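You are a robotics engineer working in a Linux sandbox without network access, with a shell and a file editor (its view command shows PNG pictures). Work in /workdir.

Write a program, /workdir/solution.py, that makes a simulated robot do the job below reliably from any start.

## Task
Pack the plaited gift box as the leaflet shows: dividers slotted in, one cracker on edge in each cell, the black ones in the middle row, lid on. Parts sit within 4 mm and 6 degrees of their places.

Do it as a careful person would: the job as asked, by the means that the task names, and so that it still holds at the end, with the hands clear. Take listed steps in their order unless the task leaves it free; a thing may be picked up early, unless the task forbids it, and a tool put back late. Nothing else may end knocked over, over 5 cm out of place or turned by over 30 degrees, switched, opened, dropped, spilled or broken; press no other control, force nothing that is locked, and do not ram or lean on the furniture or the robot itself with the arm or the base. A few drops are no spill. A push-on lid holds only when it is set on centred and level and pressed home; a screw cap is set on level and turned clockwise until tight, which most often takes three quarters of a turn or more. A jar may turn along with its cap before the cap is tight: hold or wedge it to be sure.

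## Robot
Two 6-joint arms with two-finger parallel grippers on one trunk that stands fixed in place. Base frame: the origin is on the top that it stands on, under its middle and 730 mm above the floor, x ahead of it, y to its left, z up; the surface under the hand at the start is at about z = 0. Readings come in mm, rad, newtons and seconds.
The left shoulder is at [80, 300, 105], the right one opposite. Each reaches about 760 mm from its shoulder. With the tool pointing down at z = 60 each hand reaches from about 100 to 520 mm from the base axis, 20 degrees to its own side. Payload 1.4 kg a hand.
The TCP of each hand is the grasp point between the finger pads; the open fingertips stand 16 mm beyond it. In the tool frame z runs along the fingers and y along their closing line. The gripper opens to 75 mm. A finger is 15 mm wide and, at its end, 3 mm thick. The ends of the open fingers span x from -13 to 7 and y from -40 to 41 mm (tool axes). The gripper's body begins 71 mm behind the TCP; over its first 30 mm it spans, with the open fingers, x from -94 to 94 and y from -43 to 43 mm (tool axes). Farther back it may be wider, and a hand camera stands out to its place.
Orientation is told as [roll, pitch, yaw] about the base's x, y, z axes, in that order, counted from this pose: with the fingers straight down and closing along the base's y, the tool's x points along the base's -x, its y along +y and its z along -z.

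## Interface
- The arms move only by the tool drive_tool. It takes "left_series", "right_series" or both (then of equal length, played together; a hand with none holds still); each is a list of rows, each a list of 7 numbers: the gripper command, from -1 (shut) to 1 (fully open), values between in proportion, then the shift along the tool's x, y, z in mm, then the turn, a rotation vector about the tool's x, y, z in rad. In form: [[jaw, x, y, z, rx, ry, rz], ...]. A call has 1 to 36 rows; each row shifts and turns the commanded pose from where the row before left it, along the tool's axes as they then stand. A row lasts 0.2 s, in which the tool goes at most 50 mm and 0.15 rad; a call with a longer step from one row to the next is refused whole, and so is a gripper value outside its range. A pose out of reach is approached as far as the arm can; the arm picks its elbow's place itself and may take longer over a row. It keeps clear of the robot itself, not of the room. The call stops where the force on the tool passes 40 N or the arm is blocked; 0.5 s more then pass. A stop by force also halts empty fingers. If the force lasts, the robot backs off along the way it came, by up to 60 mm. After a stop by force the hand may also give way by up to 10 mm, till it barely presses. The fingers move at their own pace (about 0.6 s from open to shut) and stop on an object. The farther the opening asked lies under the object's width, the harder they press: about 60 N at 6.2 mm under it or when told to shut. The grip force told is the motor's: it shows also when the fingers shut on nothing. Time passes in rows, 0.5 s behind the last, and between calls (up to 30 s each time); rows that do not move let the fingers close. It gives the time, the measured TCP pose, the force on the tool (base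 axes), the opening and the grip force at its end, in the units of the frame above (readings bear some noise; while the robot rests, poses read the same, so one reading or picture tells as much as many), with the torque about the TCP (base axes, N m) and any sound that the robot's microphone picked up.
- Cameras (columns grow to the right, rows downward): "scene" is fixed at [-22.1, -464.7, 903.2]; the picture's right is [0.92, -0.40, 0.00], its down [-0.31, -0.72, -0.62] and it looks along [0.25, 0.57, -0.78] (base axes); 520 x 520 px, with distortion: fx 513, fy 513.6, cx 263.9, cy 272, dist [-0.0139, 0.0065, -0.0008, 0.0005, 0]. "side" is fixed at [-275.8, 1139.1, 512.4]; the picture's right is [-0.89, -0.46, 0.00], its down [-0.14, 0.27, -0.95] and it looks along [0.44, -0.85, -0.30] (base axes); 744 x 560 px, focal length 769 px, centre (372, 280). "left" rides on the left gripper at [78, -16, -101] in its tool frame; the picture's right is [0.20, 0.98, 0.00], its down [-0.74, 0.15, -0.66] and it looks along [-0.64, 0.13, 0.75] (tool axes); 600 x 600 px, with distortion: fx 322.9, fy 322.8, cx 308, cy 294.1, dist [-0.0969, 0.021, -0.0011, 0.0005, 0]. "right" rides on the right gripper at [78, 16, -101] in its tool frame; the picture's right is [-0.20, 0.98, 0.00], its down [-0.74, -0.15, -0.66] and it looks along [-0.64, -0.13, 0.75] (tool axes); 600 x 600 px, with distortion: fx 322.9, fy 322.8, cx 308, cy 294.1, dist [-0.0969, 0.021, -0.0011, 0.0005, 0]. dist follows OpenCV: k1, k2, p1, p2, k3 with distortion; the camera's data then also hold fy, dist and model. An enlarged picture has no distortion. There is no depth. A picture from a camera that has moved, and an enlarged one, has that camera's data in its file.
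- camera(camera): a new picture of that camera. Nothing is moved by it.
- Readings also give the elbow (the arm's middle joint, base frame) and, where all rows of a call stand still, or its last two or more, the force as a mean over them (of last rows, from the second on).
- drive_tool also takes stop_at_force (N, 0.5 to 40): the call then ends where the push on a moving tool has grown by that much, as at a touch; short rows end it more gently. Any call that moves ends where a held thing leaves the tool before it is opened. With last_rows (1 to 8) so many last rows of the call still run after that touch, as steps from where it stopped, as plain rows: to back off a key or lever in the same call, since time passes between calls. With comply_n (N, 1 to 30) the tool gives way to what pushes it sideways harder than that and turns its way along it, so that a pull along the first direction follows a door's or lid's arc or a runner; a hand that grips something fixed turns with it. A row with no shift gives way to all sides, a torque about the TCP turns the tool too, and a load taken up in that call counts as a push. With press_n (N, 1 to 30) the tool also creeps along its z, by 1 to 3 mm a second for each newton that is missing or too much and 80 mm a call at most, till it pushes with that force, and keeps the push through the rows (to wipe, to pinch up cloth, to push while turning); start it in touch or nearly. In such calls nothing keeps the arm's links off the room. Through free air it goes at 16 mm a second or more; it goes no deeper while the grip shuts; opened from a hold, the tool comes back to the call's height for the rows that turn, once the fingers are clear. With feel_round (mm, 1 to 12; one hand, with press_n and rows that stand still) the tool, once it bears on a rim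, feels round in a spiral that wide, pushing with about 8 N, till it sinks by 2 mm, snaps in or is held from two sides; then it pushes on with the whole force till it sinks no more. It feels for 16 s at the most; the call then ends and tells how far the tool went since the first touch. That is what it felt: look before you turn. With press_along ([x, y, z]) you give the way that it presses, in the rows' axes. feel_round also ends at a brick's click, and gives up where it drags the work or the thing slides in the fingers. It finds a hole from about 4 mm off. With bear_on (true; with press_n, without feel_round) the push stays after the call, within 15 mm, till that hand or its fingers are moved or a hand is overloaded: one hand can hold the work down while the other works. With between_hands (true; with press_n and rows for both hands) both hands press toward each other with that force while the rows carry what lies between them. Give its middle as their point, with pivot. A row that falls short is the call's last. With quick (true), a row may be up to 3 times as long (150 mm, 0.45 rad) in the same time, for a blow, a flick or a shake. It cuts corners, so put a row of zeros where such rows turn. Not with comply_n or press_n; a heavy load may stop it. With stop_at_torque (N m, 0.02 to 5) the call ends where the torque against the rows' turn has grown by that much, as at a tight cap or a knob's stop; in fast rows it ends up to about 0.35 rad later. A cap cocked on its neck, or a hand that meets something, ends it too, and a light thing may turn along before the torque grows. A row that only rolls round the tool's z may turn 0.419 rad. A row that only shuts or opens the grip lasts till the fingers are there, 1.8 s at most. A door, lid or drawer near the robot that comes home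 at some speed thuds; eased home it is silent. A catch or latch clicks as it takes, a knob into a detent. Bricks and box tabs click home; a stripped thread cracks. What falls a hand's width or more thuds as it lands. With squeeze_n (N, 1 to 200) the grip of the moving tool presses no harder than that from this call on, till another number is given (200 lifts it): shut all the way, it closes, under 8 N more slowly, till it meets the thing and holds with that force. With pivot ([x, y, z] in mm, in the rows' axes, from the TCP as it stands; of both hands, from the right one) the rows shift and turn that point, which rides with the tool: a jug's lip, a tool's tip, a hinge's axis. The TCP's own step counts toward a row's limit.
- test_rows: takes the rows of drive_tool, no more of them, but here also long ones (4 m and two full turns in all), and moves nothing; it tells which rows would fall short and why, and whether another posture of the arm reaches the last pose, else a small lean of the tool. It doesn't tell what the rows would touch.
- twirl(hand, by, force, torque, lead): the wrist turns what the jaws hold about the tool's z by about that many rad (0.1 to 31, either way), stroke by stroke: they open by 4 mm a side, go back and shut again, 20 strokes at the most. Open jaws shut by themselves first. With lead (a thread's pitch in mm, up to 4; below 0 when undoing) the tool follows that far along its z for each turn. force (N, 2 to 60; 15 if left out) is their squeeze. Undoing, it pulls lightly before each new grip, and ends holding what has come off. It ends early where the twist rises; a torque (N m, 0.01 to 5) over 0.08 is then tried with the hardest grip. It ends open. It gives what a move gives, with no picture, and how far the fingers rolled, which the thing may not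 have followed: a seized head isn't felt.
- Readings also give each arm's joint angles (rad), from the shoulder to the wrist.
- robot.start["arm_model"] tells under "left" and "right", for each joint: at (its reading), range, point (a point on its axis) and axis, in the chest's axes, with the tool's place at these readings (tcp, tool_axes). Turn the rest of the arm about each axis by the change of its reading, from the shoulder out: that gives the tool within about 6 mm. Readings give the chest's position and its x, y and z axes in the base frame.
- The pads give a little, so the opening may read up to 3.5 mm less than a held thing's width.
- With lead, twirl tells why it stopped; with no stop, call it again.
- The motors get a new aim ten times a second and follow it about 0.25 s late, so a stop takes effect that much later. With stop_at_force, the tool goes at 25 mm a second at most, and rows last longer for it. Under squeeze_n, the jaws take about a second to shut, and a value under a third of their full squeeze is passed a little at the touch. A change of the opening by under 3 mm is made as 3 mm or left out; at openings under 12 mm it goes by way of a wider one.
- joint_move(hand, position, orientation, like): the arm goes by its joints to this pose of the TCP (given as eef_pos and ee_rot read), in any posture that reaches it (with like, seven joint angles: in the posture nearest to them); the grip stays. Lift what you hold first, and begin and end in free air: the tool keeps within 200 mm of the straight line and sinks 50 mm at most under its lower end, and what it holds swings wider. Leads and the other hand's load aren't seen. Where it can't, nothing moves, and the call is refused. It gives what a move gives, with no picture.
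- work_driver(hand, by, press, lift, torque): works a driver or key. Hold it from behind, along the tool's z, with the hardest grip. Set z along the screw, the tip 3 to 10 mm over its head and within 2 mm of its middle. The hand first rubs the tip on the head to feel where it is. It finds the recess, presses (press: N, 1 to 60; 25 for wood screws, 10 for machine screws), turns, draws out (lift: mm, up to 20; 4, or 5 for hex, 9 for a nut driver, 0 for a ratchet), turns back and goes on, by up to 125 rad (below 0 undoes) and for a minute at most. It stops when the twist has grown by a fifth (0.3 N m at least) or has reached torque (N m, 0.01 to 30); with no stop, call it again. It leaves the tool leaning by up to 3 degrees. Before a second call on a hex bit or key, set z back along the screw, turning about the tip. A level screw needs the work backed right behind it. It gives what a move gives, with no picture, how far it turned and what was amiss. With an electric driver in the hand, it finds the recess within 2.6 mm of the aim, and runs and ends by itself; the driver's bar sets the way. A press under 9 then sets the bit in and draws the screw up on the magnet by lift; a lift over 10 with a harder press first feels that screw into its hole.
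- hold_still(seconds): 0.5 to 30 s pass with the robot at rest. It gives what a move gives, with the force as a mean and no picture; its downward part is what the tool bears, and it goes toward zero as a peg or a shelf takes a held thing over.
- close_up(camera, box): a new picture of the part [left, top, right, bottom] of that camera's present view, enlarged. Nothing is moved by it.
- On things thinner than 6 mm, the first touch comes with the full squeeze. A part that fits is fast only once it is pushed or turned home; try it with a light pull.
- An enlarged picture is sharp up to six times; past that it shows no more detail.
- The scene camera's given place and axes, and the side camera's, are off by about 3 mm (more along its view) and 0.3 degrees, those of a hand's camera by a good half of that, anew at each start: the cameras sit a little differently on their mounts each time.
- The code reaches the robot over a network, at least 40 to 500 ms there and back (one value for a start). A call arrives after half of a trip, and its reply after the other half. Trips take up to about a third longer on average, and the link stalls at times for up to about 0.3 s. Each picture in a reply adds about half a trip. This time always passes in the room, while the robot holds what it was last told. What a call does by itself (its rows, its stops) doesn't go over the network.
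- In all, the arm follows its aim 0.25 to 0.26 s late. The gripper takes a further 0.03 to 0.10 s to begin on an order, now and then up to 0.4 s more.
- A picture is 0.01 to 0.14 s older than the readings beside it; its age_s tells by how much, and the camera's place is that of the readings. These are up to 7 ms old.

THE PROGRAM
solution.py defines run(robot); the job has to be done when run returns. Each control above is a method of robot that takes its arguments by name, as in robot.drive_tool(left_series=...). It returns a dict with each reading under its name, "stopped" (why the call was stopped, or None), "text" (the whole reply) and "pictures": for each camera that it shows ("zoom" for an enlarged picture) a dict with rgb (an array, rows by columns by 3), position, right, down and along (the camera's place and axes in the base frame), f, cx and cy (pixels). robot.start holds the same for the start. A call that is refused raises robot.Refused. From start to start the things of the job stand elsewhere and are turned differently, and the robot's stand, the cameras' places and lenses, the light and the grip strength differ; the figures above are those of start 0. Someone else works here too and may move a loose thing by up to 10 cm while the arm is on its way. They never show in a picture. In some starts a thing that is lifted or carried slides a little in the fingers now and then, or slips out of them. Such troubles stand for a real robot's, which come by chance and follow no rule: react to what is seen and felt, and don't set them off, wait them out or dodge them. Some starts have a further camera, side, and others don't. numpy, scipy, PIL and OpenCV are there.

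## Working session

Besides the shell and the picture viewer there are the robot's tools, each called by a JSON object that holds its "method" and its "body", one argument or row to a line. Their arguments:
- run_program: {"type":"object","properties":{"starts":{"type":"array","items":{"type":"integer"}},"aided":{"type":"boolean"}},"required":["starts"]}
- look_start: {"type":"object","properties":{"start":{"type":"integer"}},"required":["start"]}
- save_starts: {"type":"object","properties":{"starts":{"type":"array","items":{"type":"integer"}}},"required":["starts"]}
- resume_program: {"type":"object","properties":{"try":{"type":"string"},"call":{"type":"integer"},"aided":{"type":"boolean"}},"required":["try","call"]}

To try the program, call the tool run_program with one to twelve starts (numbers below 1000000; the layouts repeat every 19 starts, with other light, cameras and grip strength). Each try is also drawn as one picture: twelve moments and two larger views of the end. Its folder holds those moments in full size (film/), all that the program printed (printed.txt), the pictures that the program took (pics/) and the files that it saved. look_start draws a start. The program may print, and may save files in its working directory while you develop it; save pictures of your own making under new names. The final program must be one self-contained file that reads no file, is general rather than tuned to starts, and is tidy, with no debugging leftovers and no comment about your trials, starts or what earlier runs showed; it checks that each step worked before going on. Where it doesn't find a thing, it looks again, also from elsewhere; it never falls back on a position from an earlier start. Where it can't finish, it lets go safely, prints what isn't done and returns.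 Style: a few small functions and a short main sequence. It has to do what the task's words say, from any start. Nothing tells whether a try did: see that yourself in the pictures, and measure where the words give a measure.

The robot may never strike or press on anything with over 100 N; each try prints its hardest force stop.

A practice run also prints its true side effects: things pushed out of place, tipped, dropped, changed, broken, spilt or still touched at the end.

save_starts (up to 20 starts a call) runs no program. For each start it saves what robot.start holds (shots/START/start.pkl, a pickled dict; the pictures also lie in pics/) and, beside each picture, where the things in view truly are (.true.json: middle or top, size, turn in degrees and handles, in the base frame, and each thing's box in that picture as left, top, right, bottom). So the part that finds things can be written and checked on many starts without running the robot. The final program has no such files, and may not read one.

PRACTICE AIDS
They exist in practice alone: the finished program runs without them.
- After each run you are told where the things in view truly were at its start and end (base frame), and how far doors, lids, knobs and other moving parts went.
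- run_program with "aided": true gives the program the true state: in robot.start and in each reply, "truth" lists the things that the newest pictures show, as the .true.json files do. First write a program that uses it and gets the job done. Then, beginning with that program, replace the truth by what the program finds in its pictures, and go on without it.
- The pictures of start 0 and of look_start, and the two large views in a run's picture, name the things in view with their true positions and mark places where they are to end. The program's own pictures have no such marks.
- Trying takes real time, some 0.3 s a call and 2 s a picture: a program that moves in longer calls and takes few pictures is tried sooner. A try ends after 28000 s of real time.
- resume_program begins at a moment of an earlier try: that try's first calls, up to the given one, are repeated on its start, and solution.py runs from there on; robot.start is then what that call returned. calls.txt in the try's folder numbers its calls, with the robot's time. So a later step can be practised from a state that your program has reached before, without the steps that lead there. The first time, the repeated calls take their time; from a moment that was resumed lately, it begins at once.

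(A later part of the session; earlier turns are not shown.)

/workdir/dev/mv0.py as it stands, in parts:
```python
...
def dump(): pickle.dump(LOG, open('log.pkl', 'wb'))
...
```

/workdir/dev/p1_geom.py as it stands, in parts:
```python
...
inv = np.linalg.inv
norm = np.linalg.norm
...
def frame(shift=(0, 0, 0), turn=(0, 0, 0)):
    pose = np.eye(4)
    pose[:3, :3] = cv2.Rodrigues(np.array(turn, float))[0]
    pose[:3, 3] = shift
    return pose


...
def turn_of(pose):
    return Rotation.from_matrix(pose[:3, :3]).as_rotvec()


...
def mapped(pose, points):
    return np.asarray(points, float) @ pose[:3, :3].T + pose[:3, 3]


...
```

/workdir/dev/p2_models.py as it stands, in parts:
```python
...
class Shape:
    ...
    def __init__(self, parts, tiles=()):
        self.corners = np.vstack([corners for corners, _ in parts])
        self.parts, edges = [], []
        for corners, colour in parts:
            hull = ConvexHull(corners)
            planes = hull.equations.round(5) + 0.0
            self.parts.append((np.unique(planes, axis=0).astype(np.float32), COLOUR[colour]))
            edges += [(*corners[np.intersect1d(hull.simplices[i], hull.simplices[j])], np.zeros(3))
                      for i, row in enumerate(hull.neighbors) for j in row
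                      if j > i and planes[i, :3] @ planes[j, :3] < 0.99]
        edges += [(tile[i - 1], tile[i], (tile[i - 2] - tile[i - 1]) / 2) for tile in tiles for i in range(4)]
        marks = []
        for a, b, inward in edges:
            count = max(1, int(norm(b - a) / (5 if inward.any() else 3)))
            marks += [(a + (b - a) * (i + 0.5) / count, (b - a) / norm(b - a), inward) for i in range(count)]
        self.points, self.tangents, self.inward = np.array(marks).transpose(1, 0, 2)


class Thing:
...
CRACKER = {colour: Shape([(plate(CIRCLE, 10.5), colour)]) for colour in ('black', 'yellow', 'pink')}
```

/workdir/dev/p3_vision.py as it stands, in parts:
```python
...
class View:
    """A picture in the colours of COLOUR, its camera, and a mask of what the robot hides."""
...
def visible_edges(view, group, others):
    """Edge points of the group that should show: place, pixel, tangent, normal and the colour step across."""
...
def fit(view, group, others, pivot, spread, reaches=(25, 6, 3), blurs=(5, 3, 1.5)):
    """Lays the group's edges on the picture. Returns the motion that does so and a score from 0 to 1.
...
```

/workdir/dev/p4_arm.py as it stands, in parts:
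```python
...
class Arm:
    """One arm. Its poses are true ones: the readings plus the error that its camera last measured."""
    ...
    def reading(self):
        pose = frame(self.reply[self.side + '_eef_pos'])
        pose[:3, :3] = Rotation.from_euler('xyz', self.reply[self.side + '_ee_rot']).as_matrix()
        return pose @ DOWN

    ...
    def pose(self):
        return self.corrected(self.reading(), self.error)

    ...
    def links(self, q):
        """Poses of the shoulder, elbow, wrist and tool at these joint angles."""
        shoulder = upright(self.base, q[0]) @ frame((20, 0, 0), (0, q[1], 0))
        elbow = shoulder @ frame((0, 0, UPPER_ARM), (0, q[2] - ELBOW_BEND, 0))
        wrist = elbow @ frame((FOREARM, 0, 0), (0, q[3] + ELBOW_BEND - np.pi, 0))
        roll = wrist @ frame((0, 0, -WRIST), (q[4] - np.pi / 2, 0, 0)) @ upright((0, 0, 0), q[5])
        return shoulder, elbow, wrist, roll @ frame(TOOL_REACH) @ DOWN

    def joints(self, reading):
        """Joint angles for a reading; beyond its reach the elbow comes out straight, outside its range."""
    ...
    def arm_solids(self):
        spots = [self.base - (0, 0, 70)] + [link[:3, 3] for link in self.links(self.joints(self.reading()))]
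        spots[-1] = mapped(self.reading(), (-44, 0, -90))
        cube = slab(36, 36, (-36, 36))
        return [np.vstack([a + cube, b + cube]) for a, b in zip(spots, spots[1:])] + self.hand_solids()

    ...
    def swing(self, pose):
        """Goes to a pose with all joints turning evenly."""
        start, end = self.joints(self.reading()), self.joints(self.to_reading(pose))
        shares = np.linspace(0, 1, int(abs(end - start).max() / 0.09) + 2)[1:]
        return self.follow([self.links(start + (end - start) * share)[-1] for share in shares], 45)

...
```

View /workdir/pics/a.png

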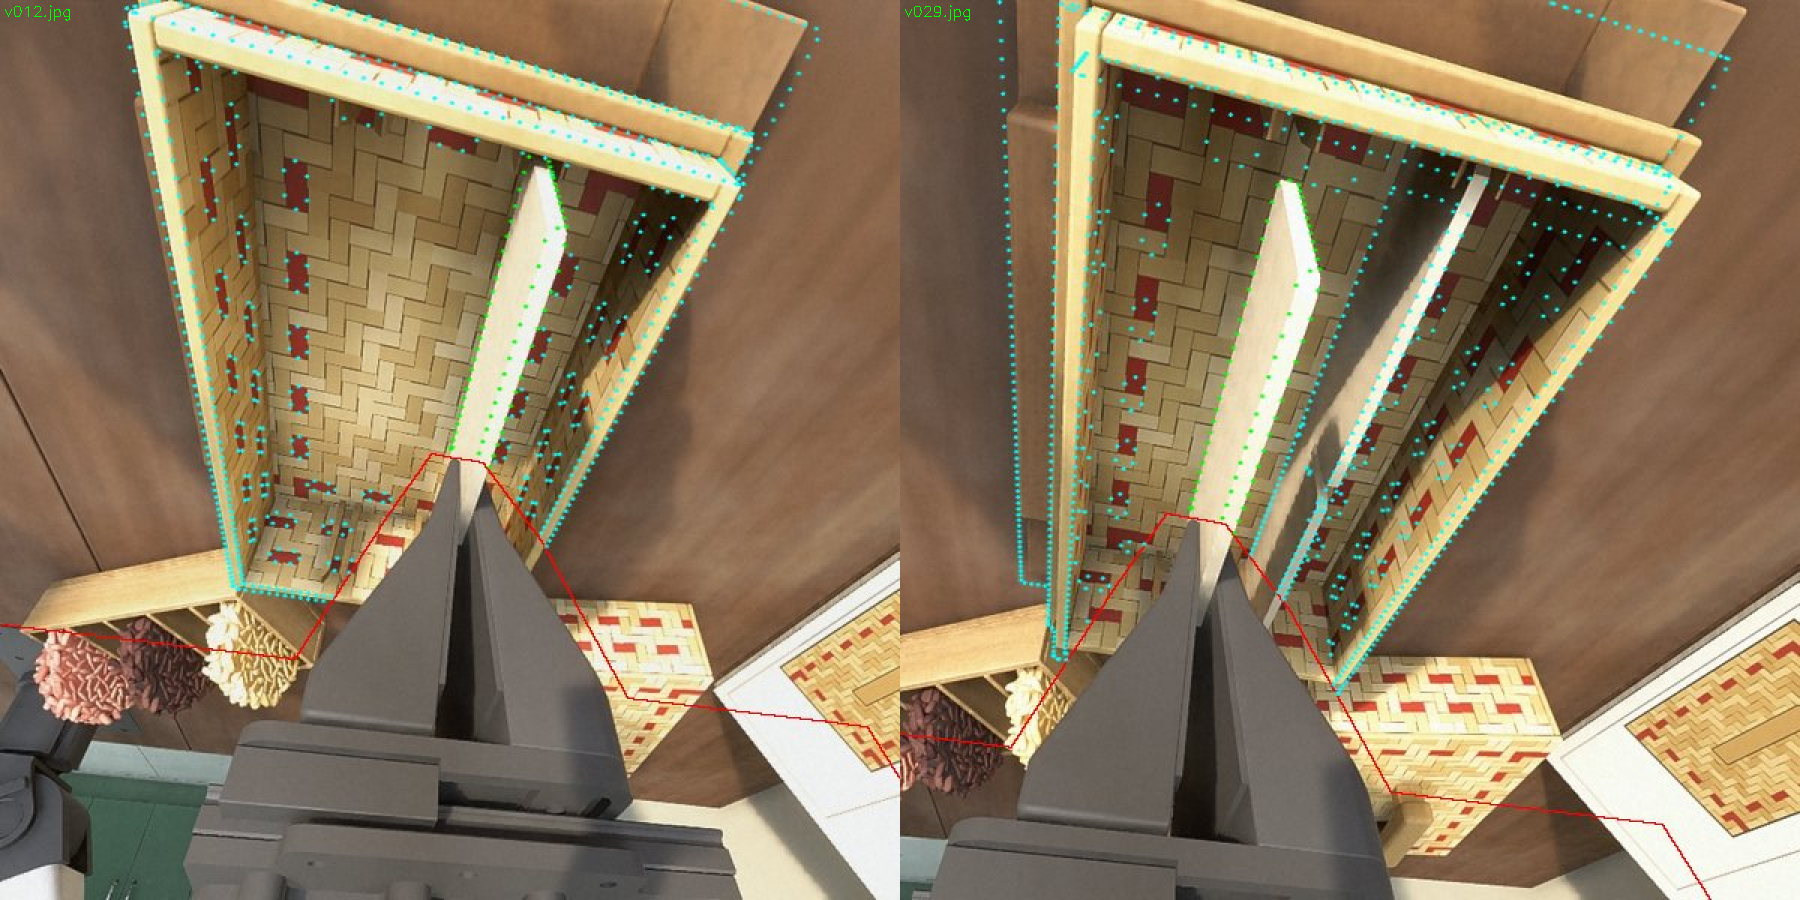

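```bash
cd /workdir/dev; cat > bench.py <<'E'
import pickle,sys,time,os
def lib(*files):
    g={}
    exec(''.join(open('/workdir/dev/'+f).read() for f in files),g); return g
G=lib('p1_geom.py','p2_models.py','p3_vision.py','p4_arm.py'); globals().update({k:v for k,v in G.items() if not k.startswith('__')})
np.set_printoptions(precision=2,suppress=True,linewidth=180)
def shape(n): return CRACKER[n[1:]] if n[0]=='C' and n[1:] in CRACKER else G[n]
def load(run):
    out=[]; f=open(f'/workdir/runs/{run}/fits.pkl','rb'); png={}
    while True:
        try: d=pickle.load(f)
        except EOFError: break
        if d['png'] is not None: png[d['n']]=d['png']
        d['png']=png[d['n']]; d['run']=run; out.append(d)
    return out
def mkview(d):
    rgb=cv2.imdecode(d['png'],1); P=d['pose']; K=d['lens']
    v=View(dict(rgb=rgb,position=P[:3,3],right=P[:3,0],down=P[:3,1],along=P[:3,2],f=K[0,0],fy=K[1,1],cx=K[0,2]+.5,cy=K[1,2]+.5)); v.rgb=rgb
    v.clear=np.unpackbits(d['clear'])[:v.clear.size].reshape(v.clear.shape); return v
def things(L,M=np.eye(4)): return [Thing(n,shape(s),M@p) for n,s,p in L]
def draw(v,group,others=(),im=None,col=(255,255,0)):
    im=v.rgb[:,:,::-1].copy() if im is None else im
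    for u in visible_edges(v,group,others)[1]: cv2.circle(im,(int(u[0]*16),int(u[1]*16)),12,col,-1,cv2.LINE_AA,4)
    return im
def save(*ims,cols=None,name='a'):
    H=max(i.shape[0] for i in ims); W=max(i.shape[1] for i in ims); cols=cols or len(ims)
    ims=[np.pad(i,((0,H-i.shape[0]),(0,W-i.shape[1]),(0,0))) for i in ims]
    while len(ims)%cols: ims.append(ims[0]*0)
    cv2.imwrite(f'/workdir/pics/{name}.png',np.vstack([np.hstack(ims[i:i+cols]) for i in range(0,len(ims),cols)]))
def perr(a,b):
    D=inv(b)@a; return np.r_[D[:3,3],np.degrees(turn_of(D))]
E
cat > b1.py <<'E'
from bench import *
F=[d for d in load('006_start0') if d['n'] in(7,9,12,16,19,26,27,29,30,1,2,20,39,40) and d['group'][0][0] in('box','block')]
rng=np.random.default_rng(1); ref={}
for d in F:
    v=mkview(d); res=[]; t=time.time(); piv=frame(v.pose[:3,3]); oth=[t for t in things(d['others'])]
    for i in range(14):
        c=frame(mapped(v.pose,(0,0,130))); M0=c@frame(rng.normal(size=3)*5,rng.normal(size=3)*.025)@inv(c)@d['M'] if i else d['M']
        g=things(d['group'],M0); M,sc=fit(v,g,oth,piv,np.array([8,8,8,.04,.04,.04]),(40,6,3)); 
        M2,sc=fit(v,things(d['group'],M@M0),oth,piv,np.array([8,8,8,.04,.04,.04]),(5,3)); res.append((sc,M2@M@M0))
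    b=max(res,key=lambda r:r[0]); P=d['group'][0][2]; ref[d['n']]=b[1]
    print(d['n'],d['group'][0][0],'run %.2f best %.2f'%(d['sc'],b[0]),'run err',perr(d['M']@P,b[1]@P),'prior err',perr(P,b[1]@P),np.sort([r[0] for r in res])[::-1],'%.2fs'%((time.time()-t)/14))
pickle.dump(ref,open('ref006.pkl','wb'))
E
python3 b1.py
```

```text
1 block run 0.56 best 0.56 run err [-0.82 -1.23  1.32 -1.19  0.72  0.17] prior err [-6.47  2.17  5.06  2.51  1.89  1.35] [0.56 0.56 0.56 0.56 0.56 0.56 0.56 0.56 0.56 0.56 0.56 0.56 0.56 0.56] 0.07s
2 block run 0.62 best 0.63 run err [-0.02 -0.01 -0.03 -0.02  0.05  0.  ] prior err [-0.67  0.74  0.37 -0.54  0.27 -0.05] [0.63 0.63 0.63 0.63 0.63 0.63 0.63 0.63 0.63 0.63 0.63 0.63 0.63 0.62] 0.06s
7 box run 0.40 best 0.44 run err [-0.11 -1.26 -0.4  -1.77 -0.37  0.11] prior err [13.96 -3.26 -0.83  0.2  -2.42 -0.4 ] [0.44 0.44 0.44 0.44 0.44 0.44 0.44 0.44 0.44 0.44 0.44 0.44 0.44 0.26] 0.08s
9 box run 0.42 best 0.42 run err [-0.4  -1.28 -0.06 -2.38  0.21  0.05] prior err [-0.83  0.   -0.94 -2.25 -0.01 -0.05] [0.42 0.42 0.42 0.42 0.42 0.42 0.42 0.42 0.42 0.42 0.42 0.42 0.42 0.42] 0.10s
12 box run 0.43 best 0.43 run err [ 0.01 -0.02 -0.01 -0.06 -0.02 -0.  ] prior err [-0.22  0.12  0.72 -0.05 -0.18  0.21] [0.43 0.43 0.43 0.43 0.43 0.43 0.43 0.43 0.43 0.43 0.43 0.43 0.43 0.4 ] 0.09s
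16 box run 0.46 best 0.46 run err [ 0.    0.01 -0.01  0.01  0.01 -0.  ] prior err [ 0.45 -0.9   0.08 -0.07  0.12 -0.18] [0.46 0.46 0.46 0.46 0.46 0.46 0.46 0.46 0.46 0.46 0.46 0.45 0.36 0.22] 0.08s
19 box run 0.44 best 0.44 run err [ 0.08 -0.02 -0.08 -0.03 -0.12 -0.01] prior err [ 1.59  1.4  -0.98  0.3  -0.69 -0.21] [0.44 0.44 0.44 0.44 0.44 0.44 0.44 0.44 0.44 0.44 0.44 0.44 0.44 0.44] 0.08s
20 block run 0.66 best 0.66 run err [-0.1  -0.05  0.12 -0.05  0.22  0.04] prior err [-8.89  0.96  1.74 -1.12  2.13  0.67] [0.66 0.66 0.66 0.66 0.66 0.66 0.66 0.66 0.66 0.66 0.66 0.66 0.66 0.66] 0.04s
26 box run 0.30 best 0.47 run err [ 6.28  0.06  0.05  0.21 -0.24 -0.1 ] prior err [13.68 -3.67 -0.48 -0.87 -2.38 -0.42] [0.47 0.47 0.47 0.47 0.47 0.47 0.47 0.47 0.47 0.3  0.3  0.3  0.3  0.29] 0.12s
27 box run 0.28 best 0.43 run err [ 6.36  0.29 -0.12  0.6  -0.15 -0.03] prior err [ 6.34 -1.07  0.18  0.28 -0.33 -0.08] [0.43 0.43 0.43 0.43 0.43 0.43 0.43 0.43 0.3  0.3  0.29 0.28 0.28 0.26] 0.11s
29 box run 0.28 best 0.42 run err [ 6.34  0.05 -0.    0.21 -0.1  -0.04] prior err [ 7.16 -0.6  -0.09  0.41 -0.12 -0.17] [0.42 0.42 0.42 0.42 0.42 0.42 0.42 0.42 0.42 0.42 0.3  0.3  0.28 0.28] 0.11s
30 box run 0.27 best 0.42 run err [ 6.34  0.02  0.01  0.15 -0.08 -0.05] prior err [ 6.55 -0.06  0.16  0.23 -0.18 -0.16] [0.42 0.42 0.42 0.42 0.42 0.42 0.42 0.27 0.27 0.27 0.27 0.27 0.27 0.18] 0.10s
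39 block run 0.55 best 0.54 run err [-0.08  0.02  0.23  0.13  0.77  0.02] prior err [-9.29  3.17 -2.53  2.11  3.06  0.47] [0.54 0.54 0.54 0.54 0.54 0.54 0.54 0.53 0.53 0.53 0.53 0.53 0.53 0.53] 0.05s
40 block run 0.49 best 0.52 run err [-0.26 -0.13  0.51 -0.22  0.48 -0.1 ] prior err [-0.7   0.82  4.13 -0.91  0.7  -0.21] [0.52 0.52 0.52 0.52 0.52 0.52 0.52 0.52 0.52 0.52 0.52 0.41 0.41 0.4 ] 0.04s
```

```bash
cd /workdir/dev; cat > b2.py <<'E'
import sys,bench
from bench import *
ref=pickle.load(open('ref006.pkl','rb'))
F=[d for d in load('006_start0') if d['n'] in(7,16,26,27,29,30,39,40) and d['group'][0][0] in('box','block')]
src=''.join(open(f).read() for f in('p1_geom.py','p2_models.py','p3_vision.py'))
def trial(label,subs,reaches=(40,6,3),**kw):
    s=src
    for a,b in subs:
        assert a in s,a
        s=s.replace(a,b)
    g={}; exec(s,g); rng=np.random.default_rng(1); out=[]; t=time.time()
    for d in F:
        v=mkview(d); piv=frame(v.pose[:3,3]); ok=0; R=ref[d['n']]; P=d['group'][0][2]
        th=lambda L,M=np.eye(4):[Thing(n,g[s],M@p) for n,s,p in L]
        for i in range(20):
            c=frame(mapped(v.pose,(0,0,130))); M0=c@frame(rng.normal(size=3)*6,rng.normal(size=3)*.03)@inv(c)@R
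            M,sc=g['fit'](v,th(d['group'],M0),th(d['others']),c if kw.get('c') else piv,np.array([8,8,8,.04,.04,.04]),reaches,**{k:v for k,v in kw.items() if k!='c'}); e=perr(M@M0@P,R@P); ok+=norm(e[:3])<2.5
        out.append(ok)
    print(label,out,sum(out),'%.2fs'%((time.time()-t)/160),flush=True)
if __name__=='__main__':
    T=[('(5 if inward.any() else 3)','(2.5 if inward.any() else 3)')]
    trial('base',[])
    trial('tiles',T)
    trial('tiles 70',T,(70,6,3))
    trial('tiles 70 20',T,(70,20,6,3))
    trial('tiles 70 20 c',T,(70,20,6,3),c=1)
    trial('tiles 70 c',T,(70,6,3),c=1)
    trial('tiles 70 c blur8',T,(70,6,3),c=1,blurs=(8,4,2))
E
python3 b2.py
```

```text
base [np.int64(19), np.int64(18), np.int64(18), np.int64(17), np.int64(17), np.int64(15), np.int64(20), np.int64(15)] 139 0.07s
tiles [np.int64(19), np.int64(18), np.int64(19), np.int64(17), np.int64(18), np.int64(17), np.int64(20), np.int64(15)] 143 0.09s
tiles 70 [np.int64(19), np.int64(18), np.int64(20), np.int64(19), np.int64(20), np.int64(18), np.int64(20), np.int64(20)] 154 0.12s
tiles 70 20 [np.int64(19), np.int64(18), np.int64(20), np.int64(19), np.int64(20), np.int64(18), np.int64(20), np.int64(20)] 154 0.17s
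tiles 70 20 c [np.int64(19), np.int64(19), np.int64(20), np.int64(18), np.int64(20), np.int64(18), np.int64(20), np.int64(20)] 154 0.17s
tiles 70 c [np.int64(19), np.int64(19), np.int64(20), np.int64(18), np.int64(20), np.int64(18), np.int64(20), np.int64(20)] 154 0.10s
tiles 70 c blur8 [np.int64(19), np.int64(19), np.int64(20), np.int64(19), np.int64(20), np.int64(17), np.int64(19), np.int64(20)] 153 0.12s
```

```bash
cd /workdir; ls shots/0 shots/0/pics; python3 - <<'E'
import cv2,numpy as np,glob
ims=[]
for s in range(19):
    f=glob.glob(f'shots/{s}/pics/*scene.png')[0]; im=cv2.imread(f); h,w=im.shape[:2]; k=400/max(h,w); im=cv2.resize(im,None,fx=k,fy=k,interpolation=cv2.INTER_AREA); im=np.pad(im,((0,400-im.shape[0]),(0,400-im.shape[1]),(0,0))); cv2.putText(im,f'{s} {w}x{h}',(3,14),0,.5,(0,255,0),1); ims.append(im)
ims.append(ims[0]*0)
cv2.imwrite('pics/a.png',np.vstack([np.hstack(ims[i:i+5]) for i in range(0,20,5)]))
E
```

```text
shots/0:
pics
start.pkl

shots/0/pics:
000_left.json
000_left.png
000_left.true.json
000_right.json
000_right.png
000_right.true.json
000_scene.json
000_scene.png
000_scene.true.json
000_side.json
000_side.png
000_side.true.json
```

View /workdir/pics/a.png

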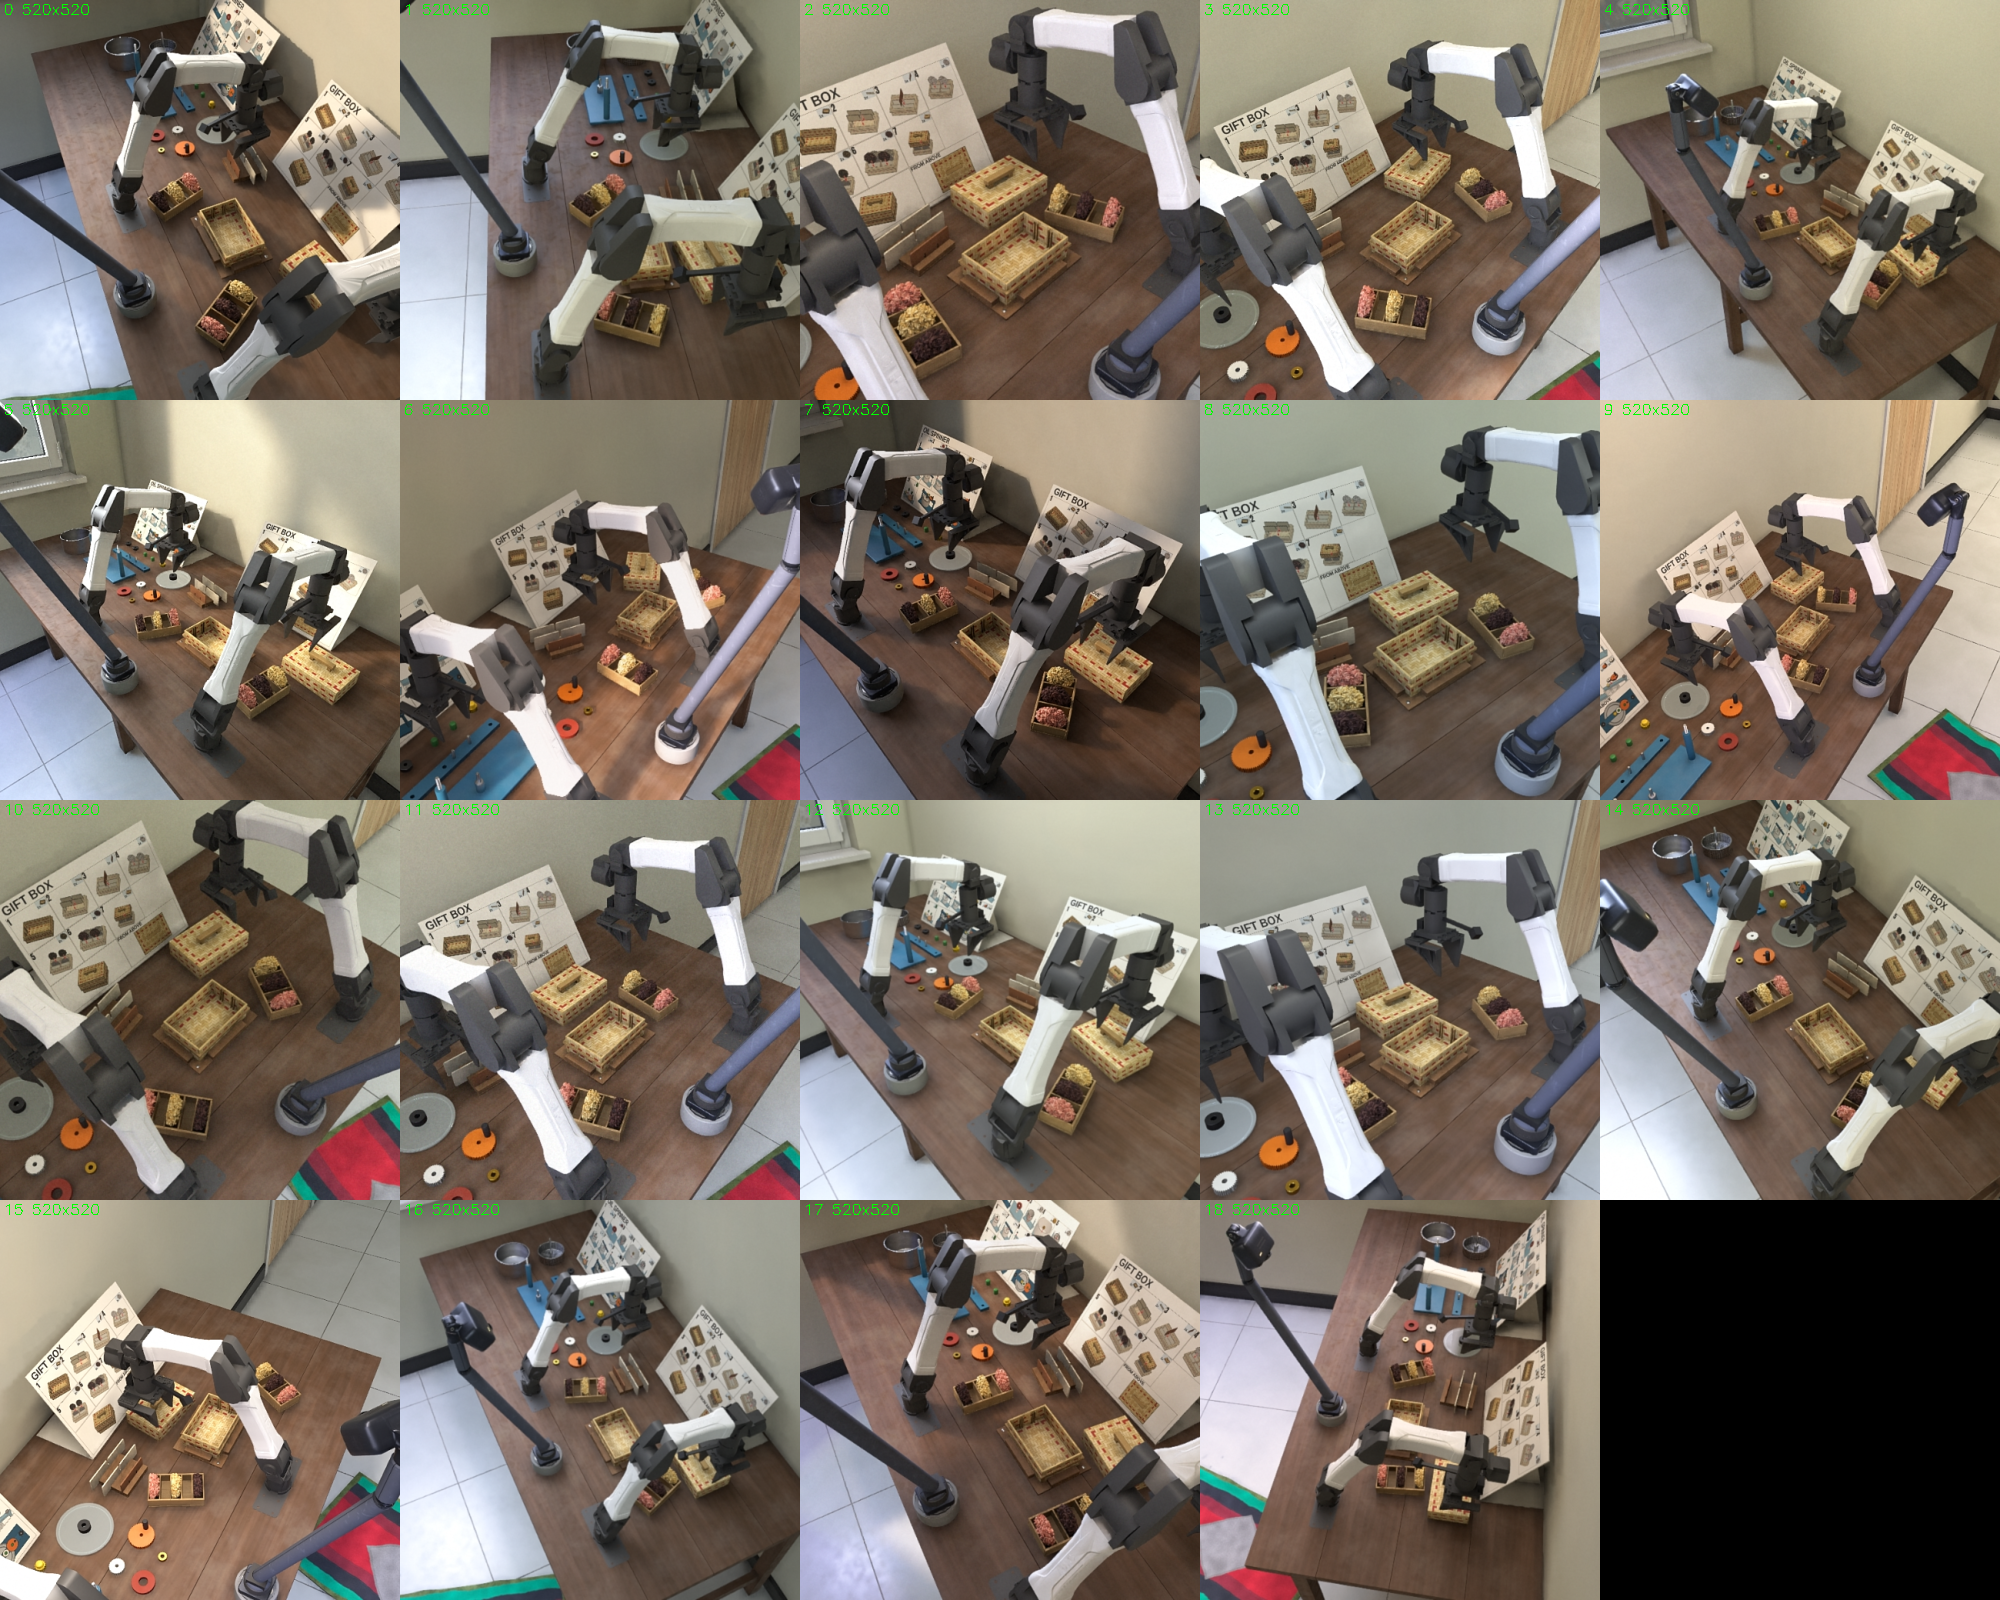

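```bash
cd /workdir/dev; cat > ex4.py <<'E'

import pickle
def run(robot):
    arms=[Arm(robot,s) for s in('left','right')]; log=[]
    def shot(tag):
        r=robot.close_up(camera='scene',box=[0,0,520,520]); d=dict(tag=tag,scene=r['pictures']['zoom'],truth=r.get('truth'),replies=[{k:v for k,v in a.reply.items() if k not in('pictures','text')} for a in arms],solids=[s for a in arms for s in a.arm_solids()])
        log.append(d)
    for k,sw in enumerate((0,1.4,0.6,2.1)):
        for a in arms:
            s=1 if a.side=='left' else -1
            a.swing(a.links([s*sw,-.4,2.0,.4,np.pi/2,0])[-1]); print(a.side,a.reply[a.side+'_joint angles'] if a.side+'_joint angles' in a.reply else list(a.reply),a.reply[a.side+'_eef_pos'],a.reply['stopped'])
        if k: shot(sw)
    pickle.dump(dict(log=log,start={k:v for k,v in robot.start.items() if k!='pictures'},cams={k:{a:b for a,b in v.items() if a!='rgb'} for k,v in robot.start['pictures'].items()}),open('log.pkl','wb'))
E
cat p1_geom.py p2_models.py p3_vision.py p4_arm.py ex4.py > ../solution.py; python3 - <<'E'
from bench import *
st=pickle.load(open('/workdir/shots/0/start.pkl','rb'))
class R: start=st
a=Arm(R,'left'); q0=a.joints(a.reading())
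for s in np.linspace(0,1,6):
    q=q0+(np.array([0,-.4,2.0,.4,np.pi/2,0])-q0)*s; print([l[:3,3].round() for l in a.links(q)])
E
```

```text
[array([ 80., 300., 105.]), array([194., 299., 343.]), array([446., 297., 352.]), array([392., 296., 114.])]
[array([ 80., 300., 105.]), array([152., 299., 359.]), array([404., 298., 377.]), array([407., 297., 133.])]
[array([ 80., 300., 105.]), array([108., 300., 367.]), array([359., 299., 394.]), array([420., 298., 158.])]
[array([ 80., 300., 105.]), array([ 64., 300., 368.]), array([314., 299., 404.]), array([428., 298., 188.])]
[array([ 80., 300., 105.]), array([ 20., 300., 362.]), array([268., 300., 406.]), array([430., 299., 223.])]
[array([ 80., 300., 105.]), array([-23., 300., 348.]), array([224., 300., 401.]), array([424., 300., 261.])]
```

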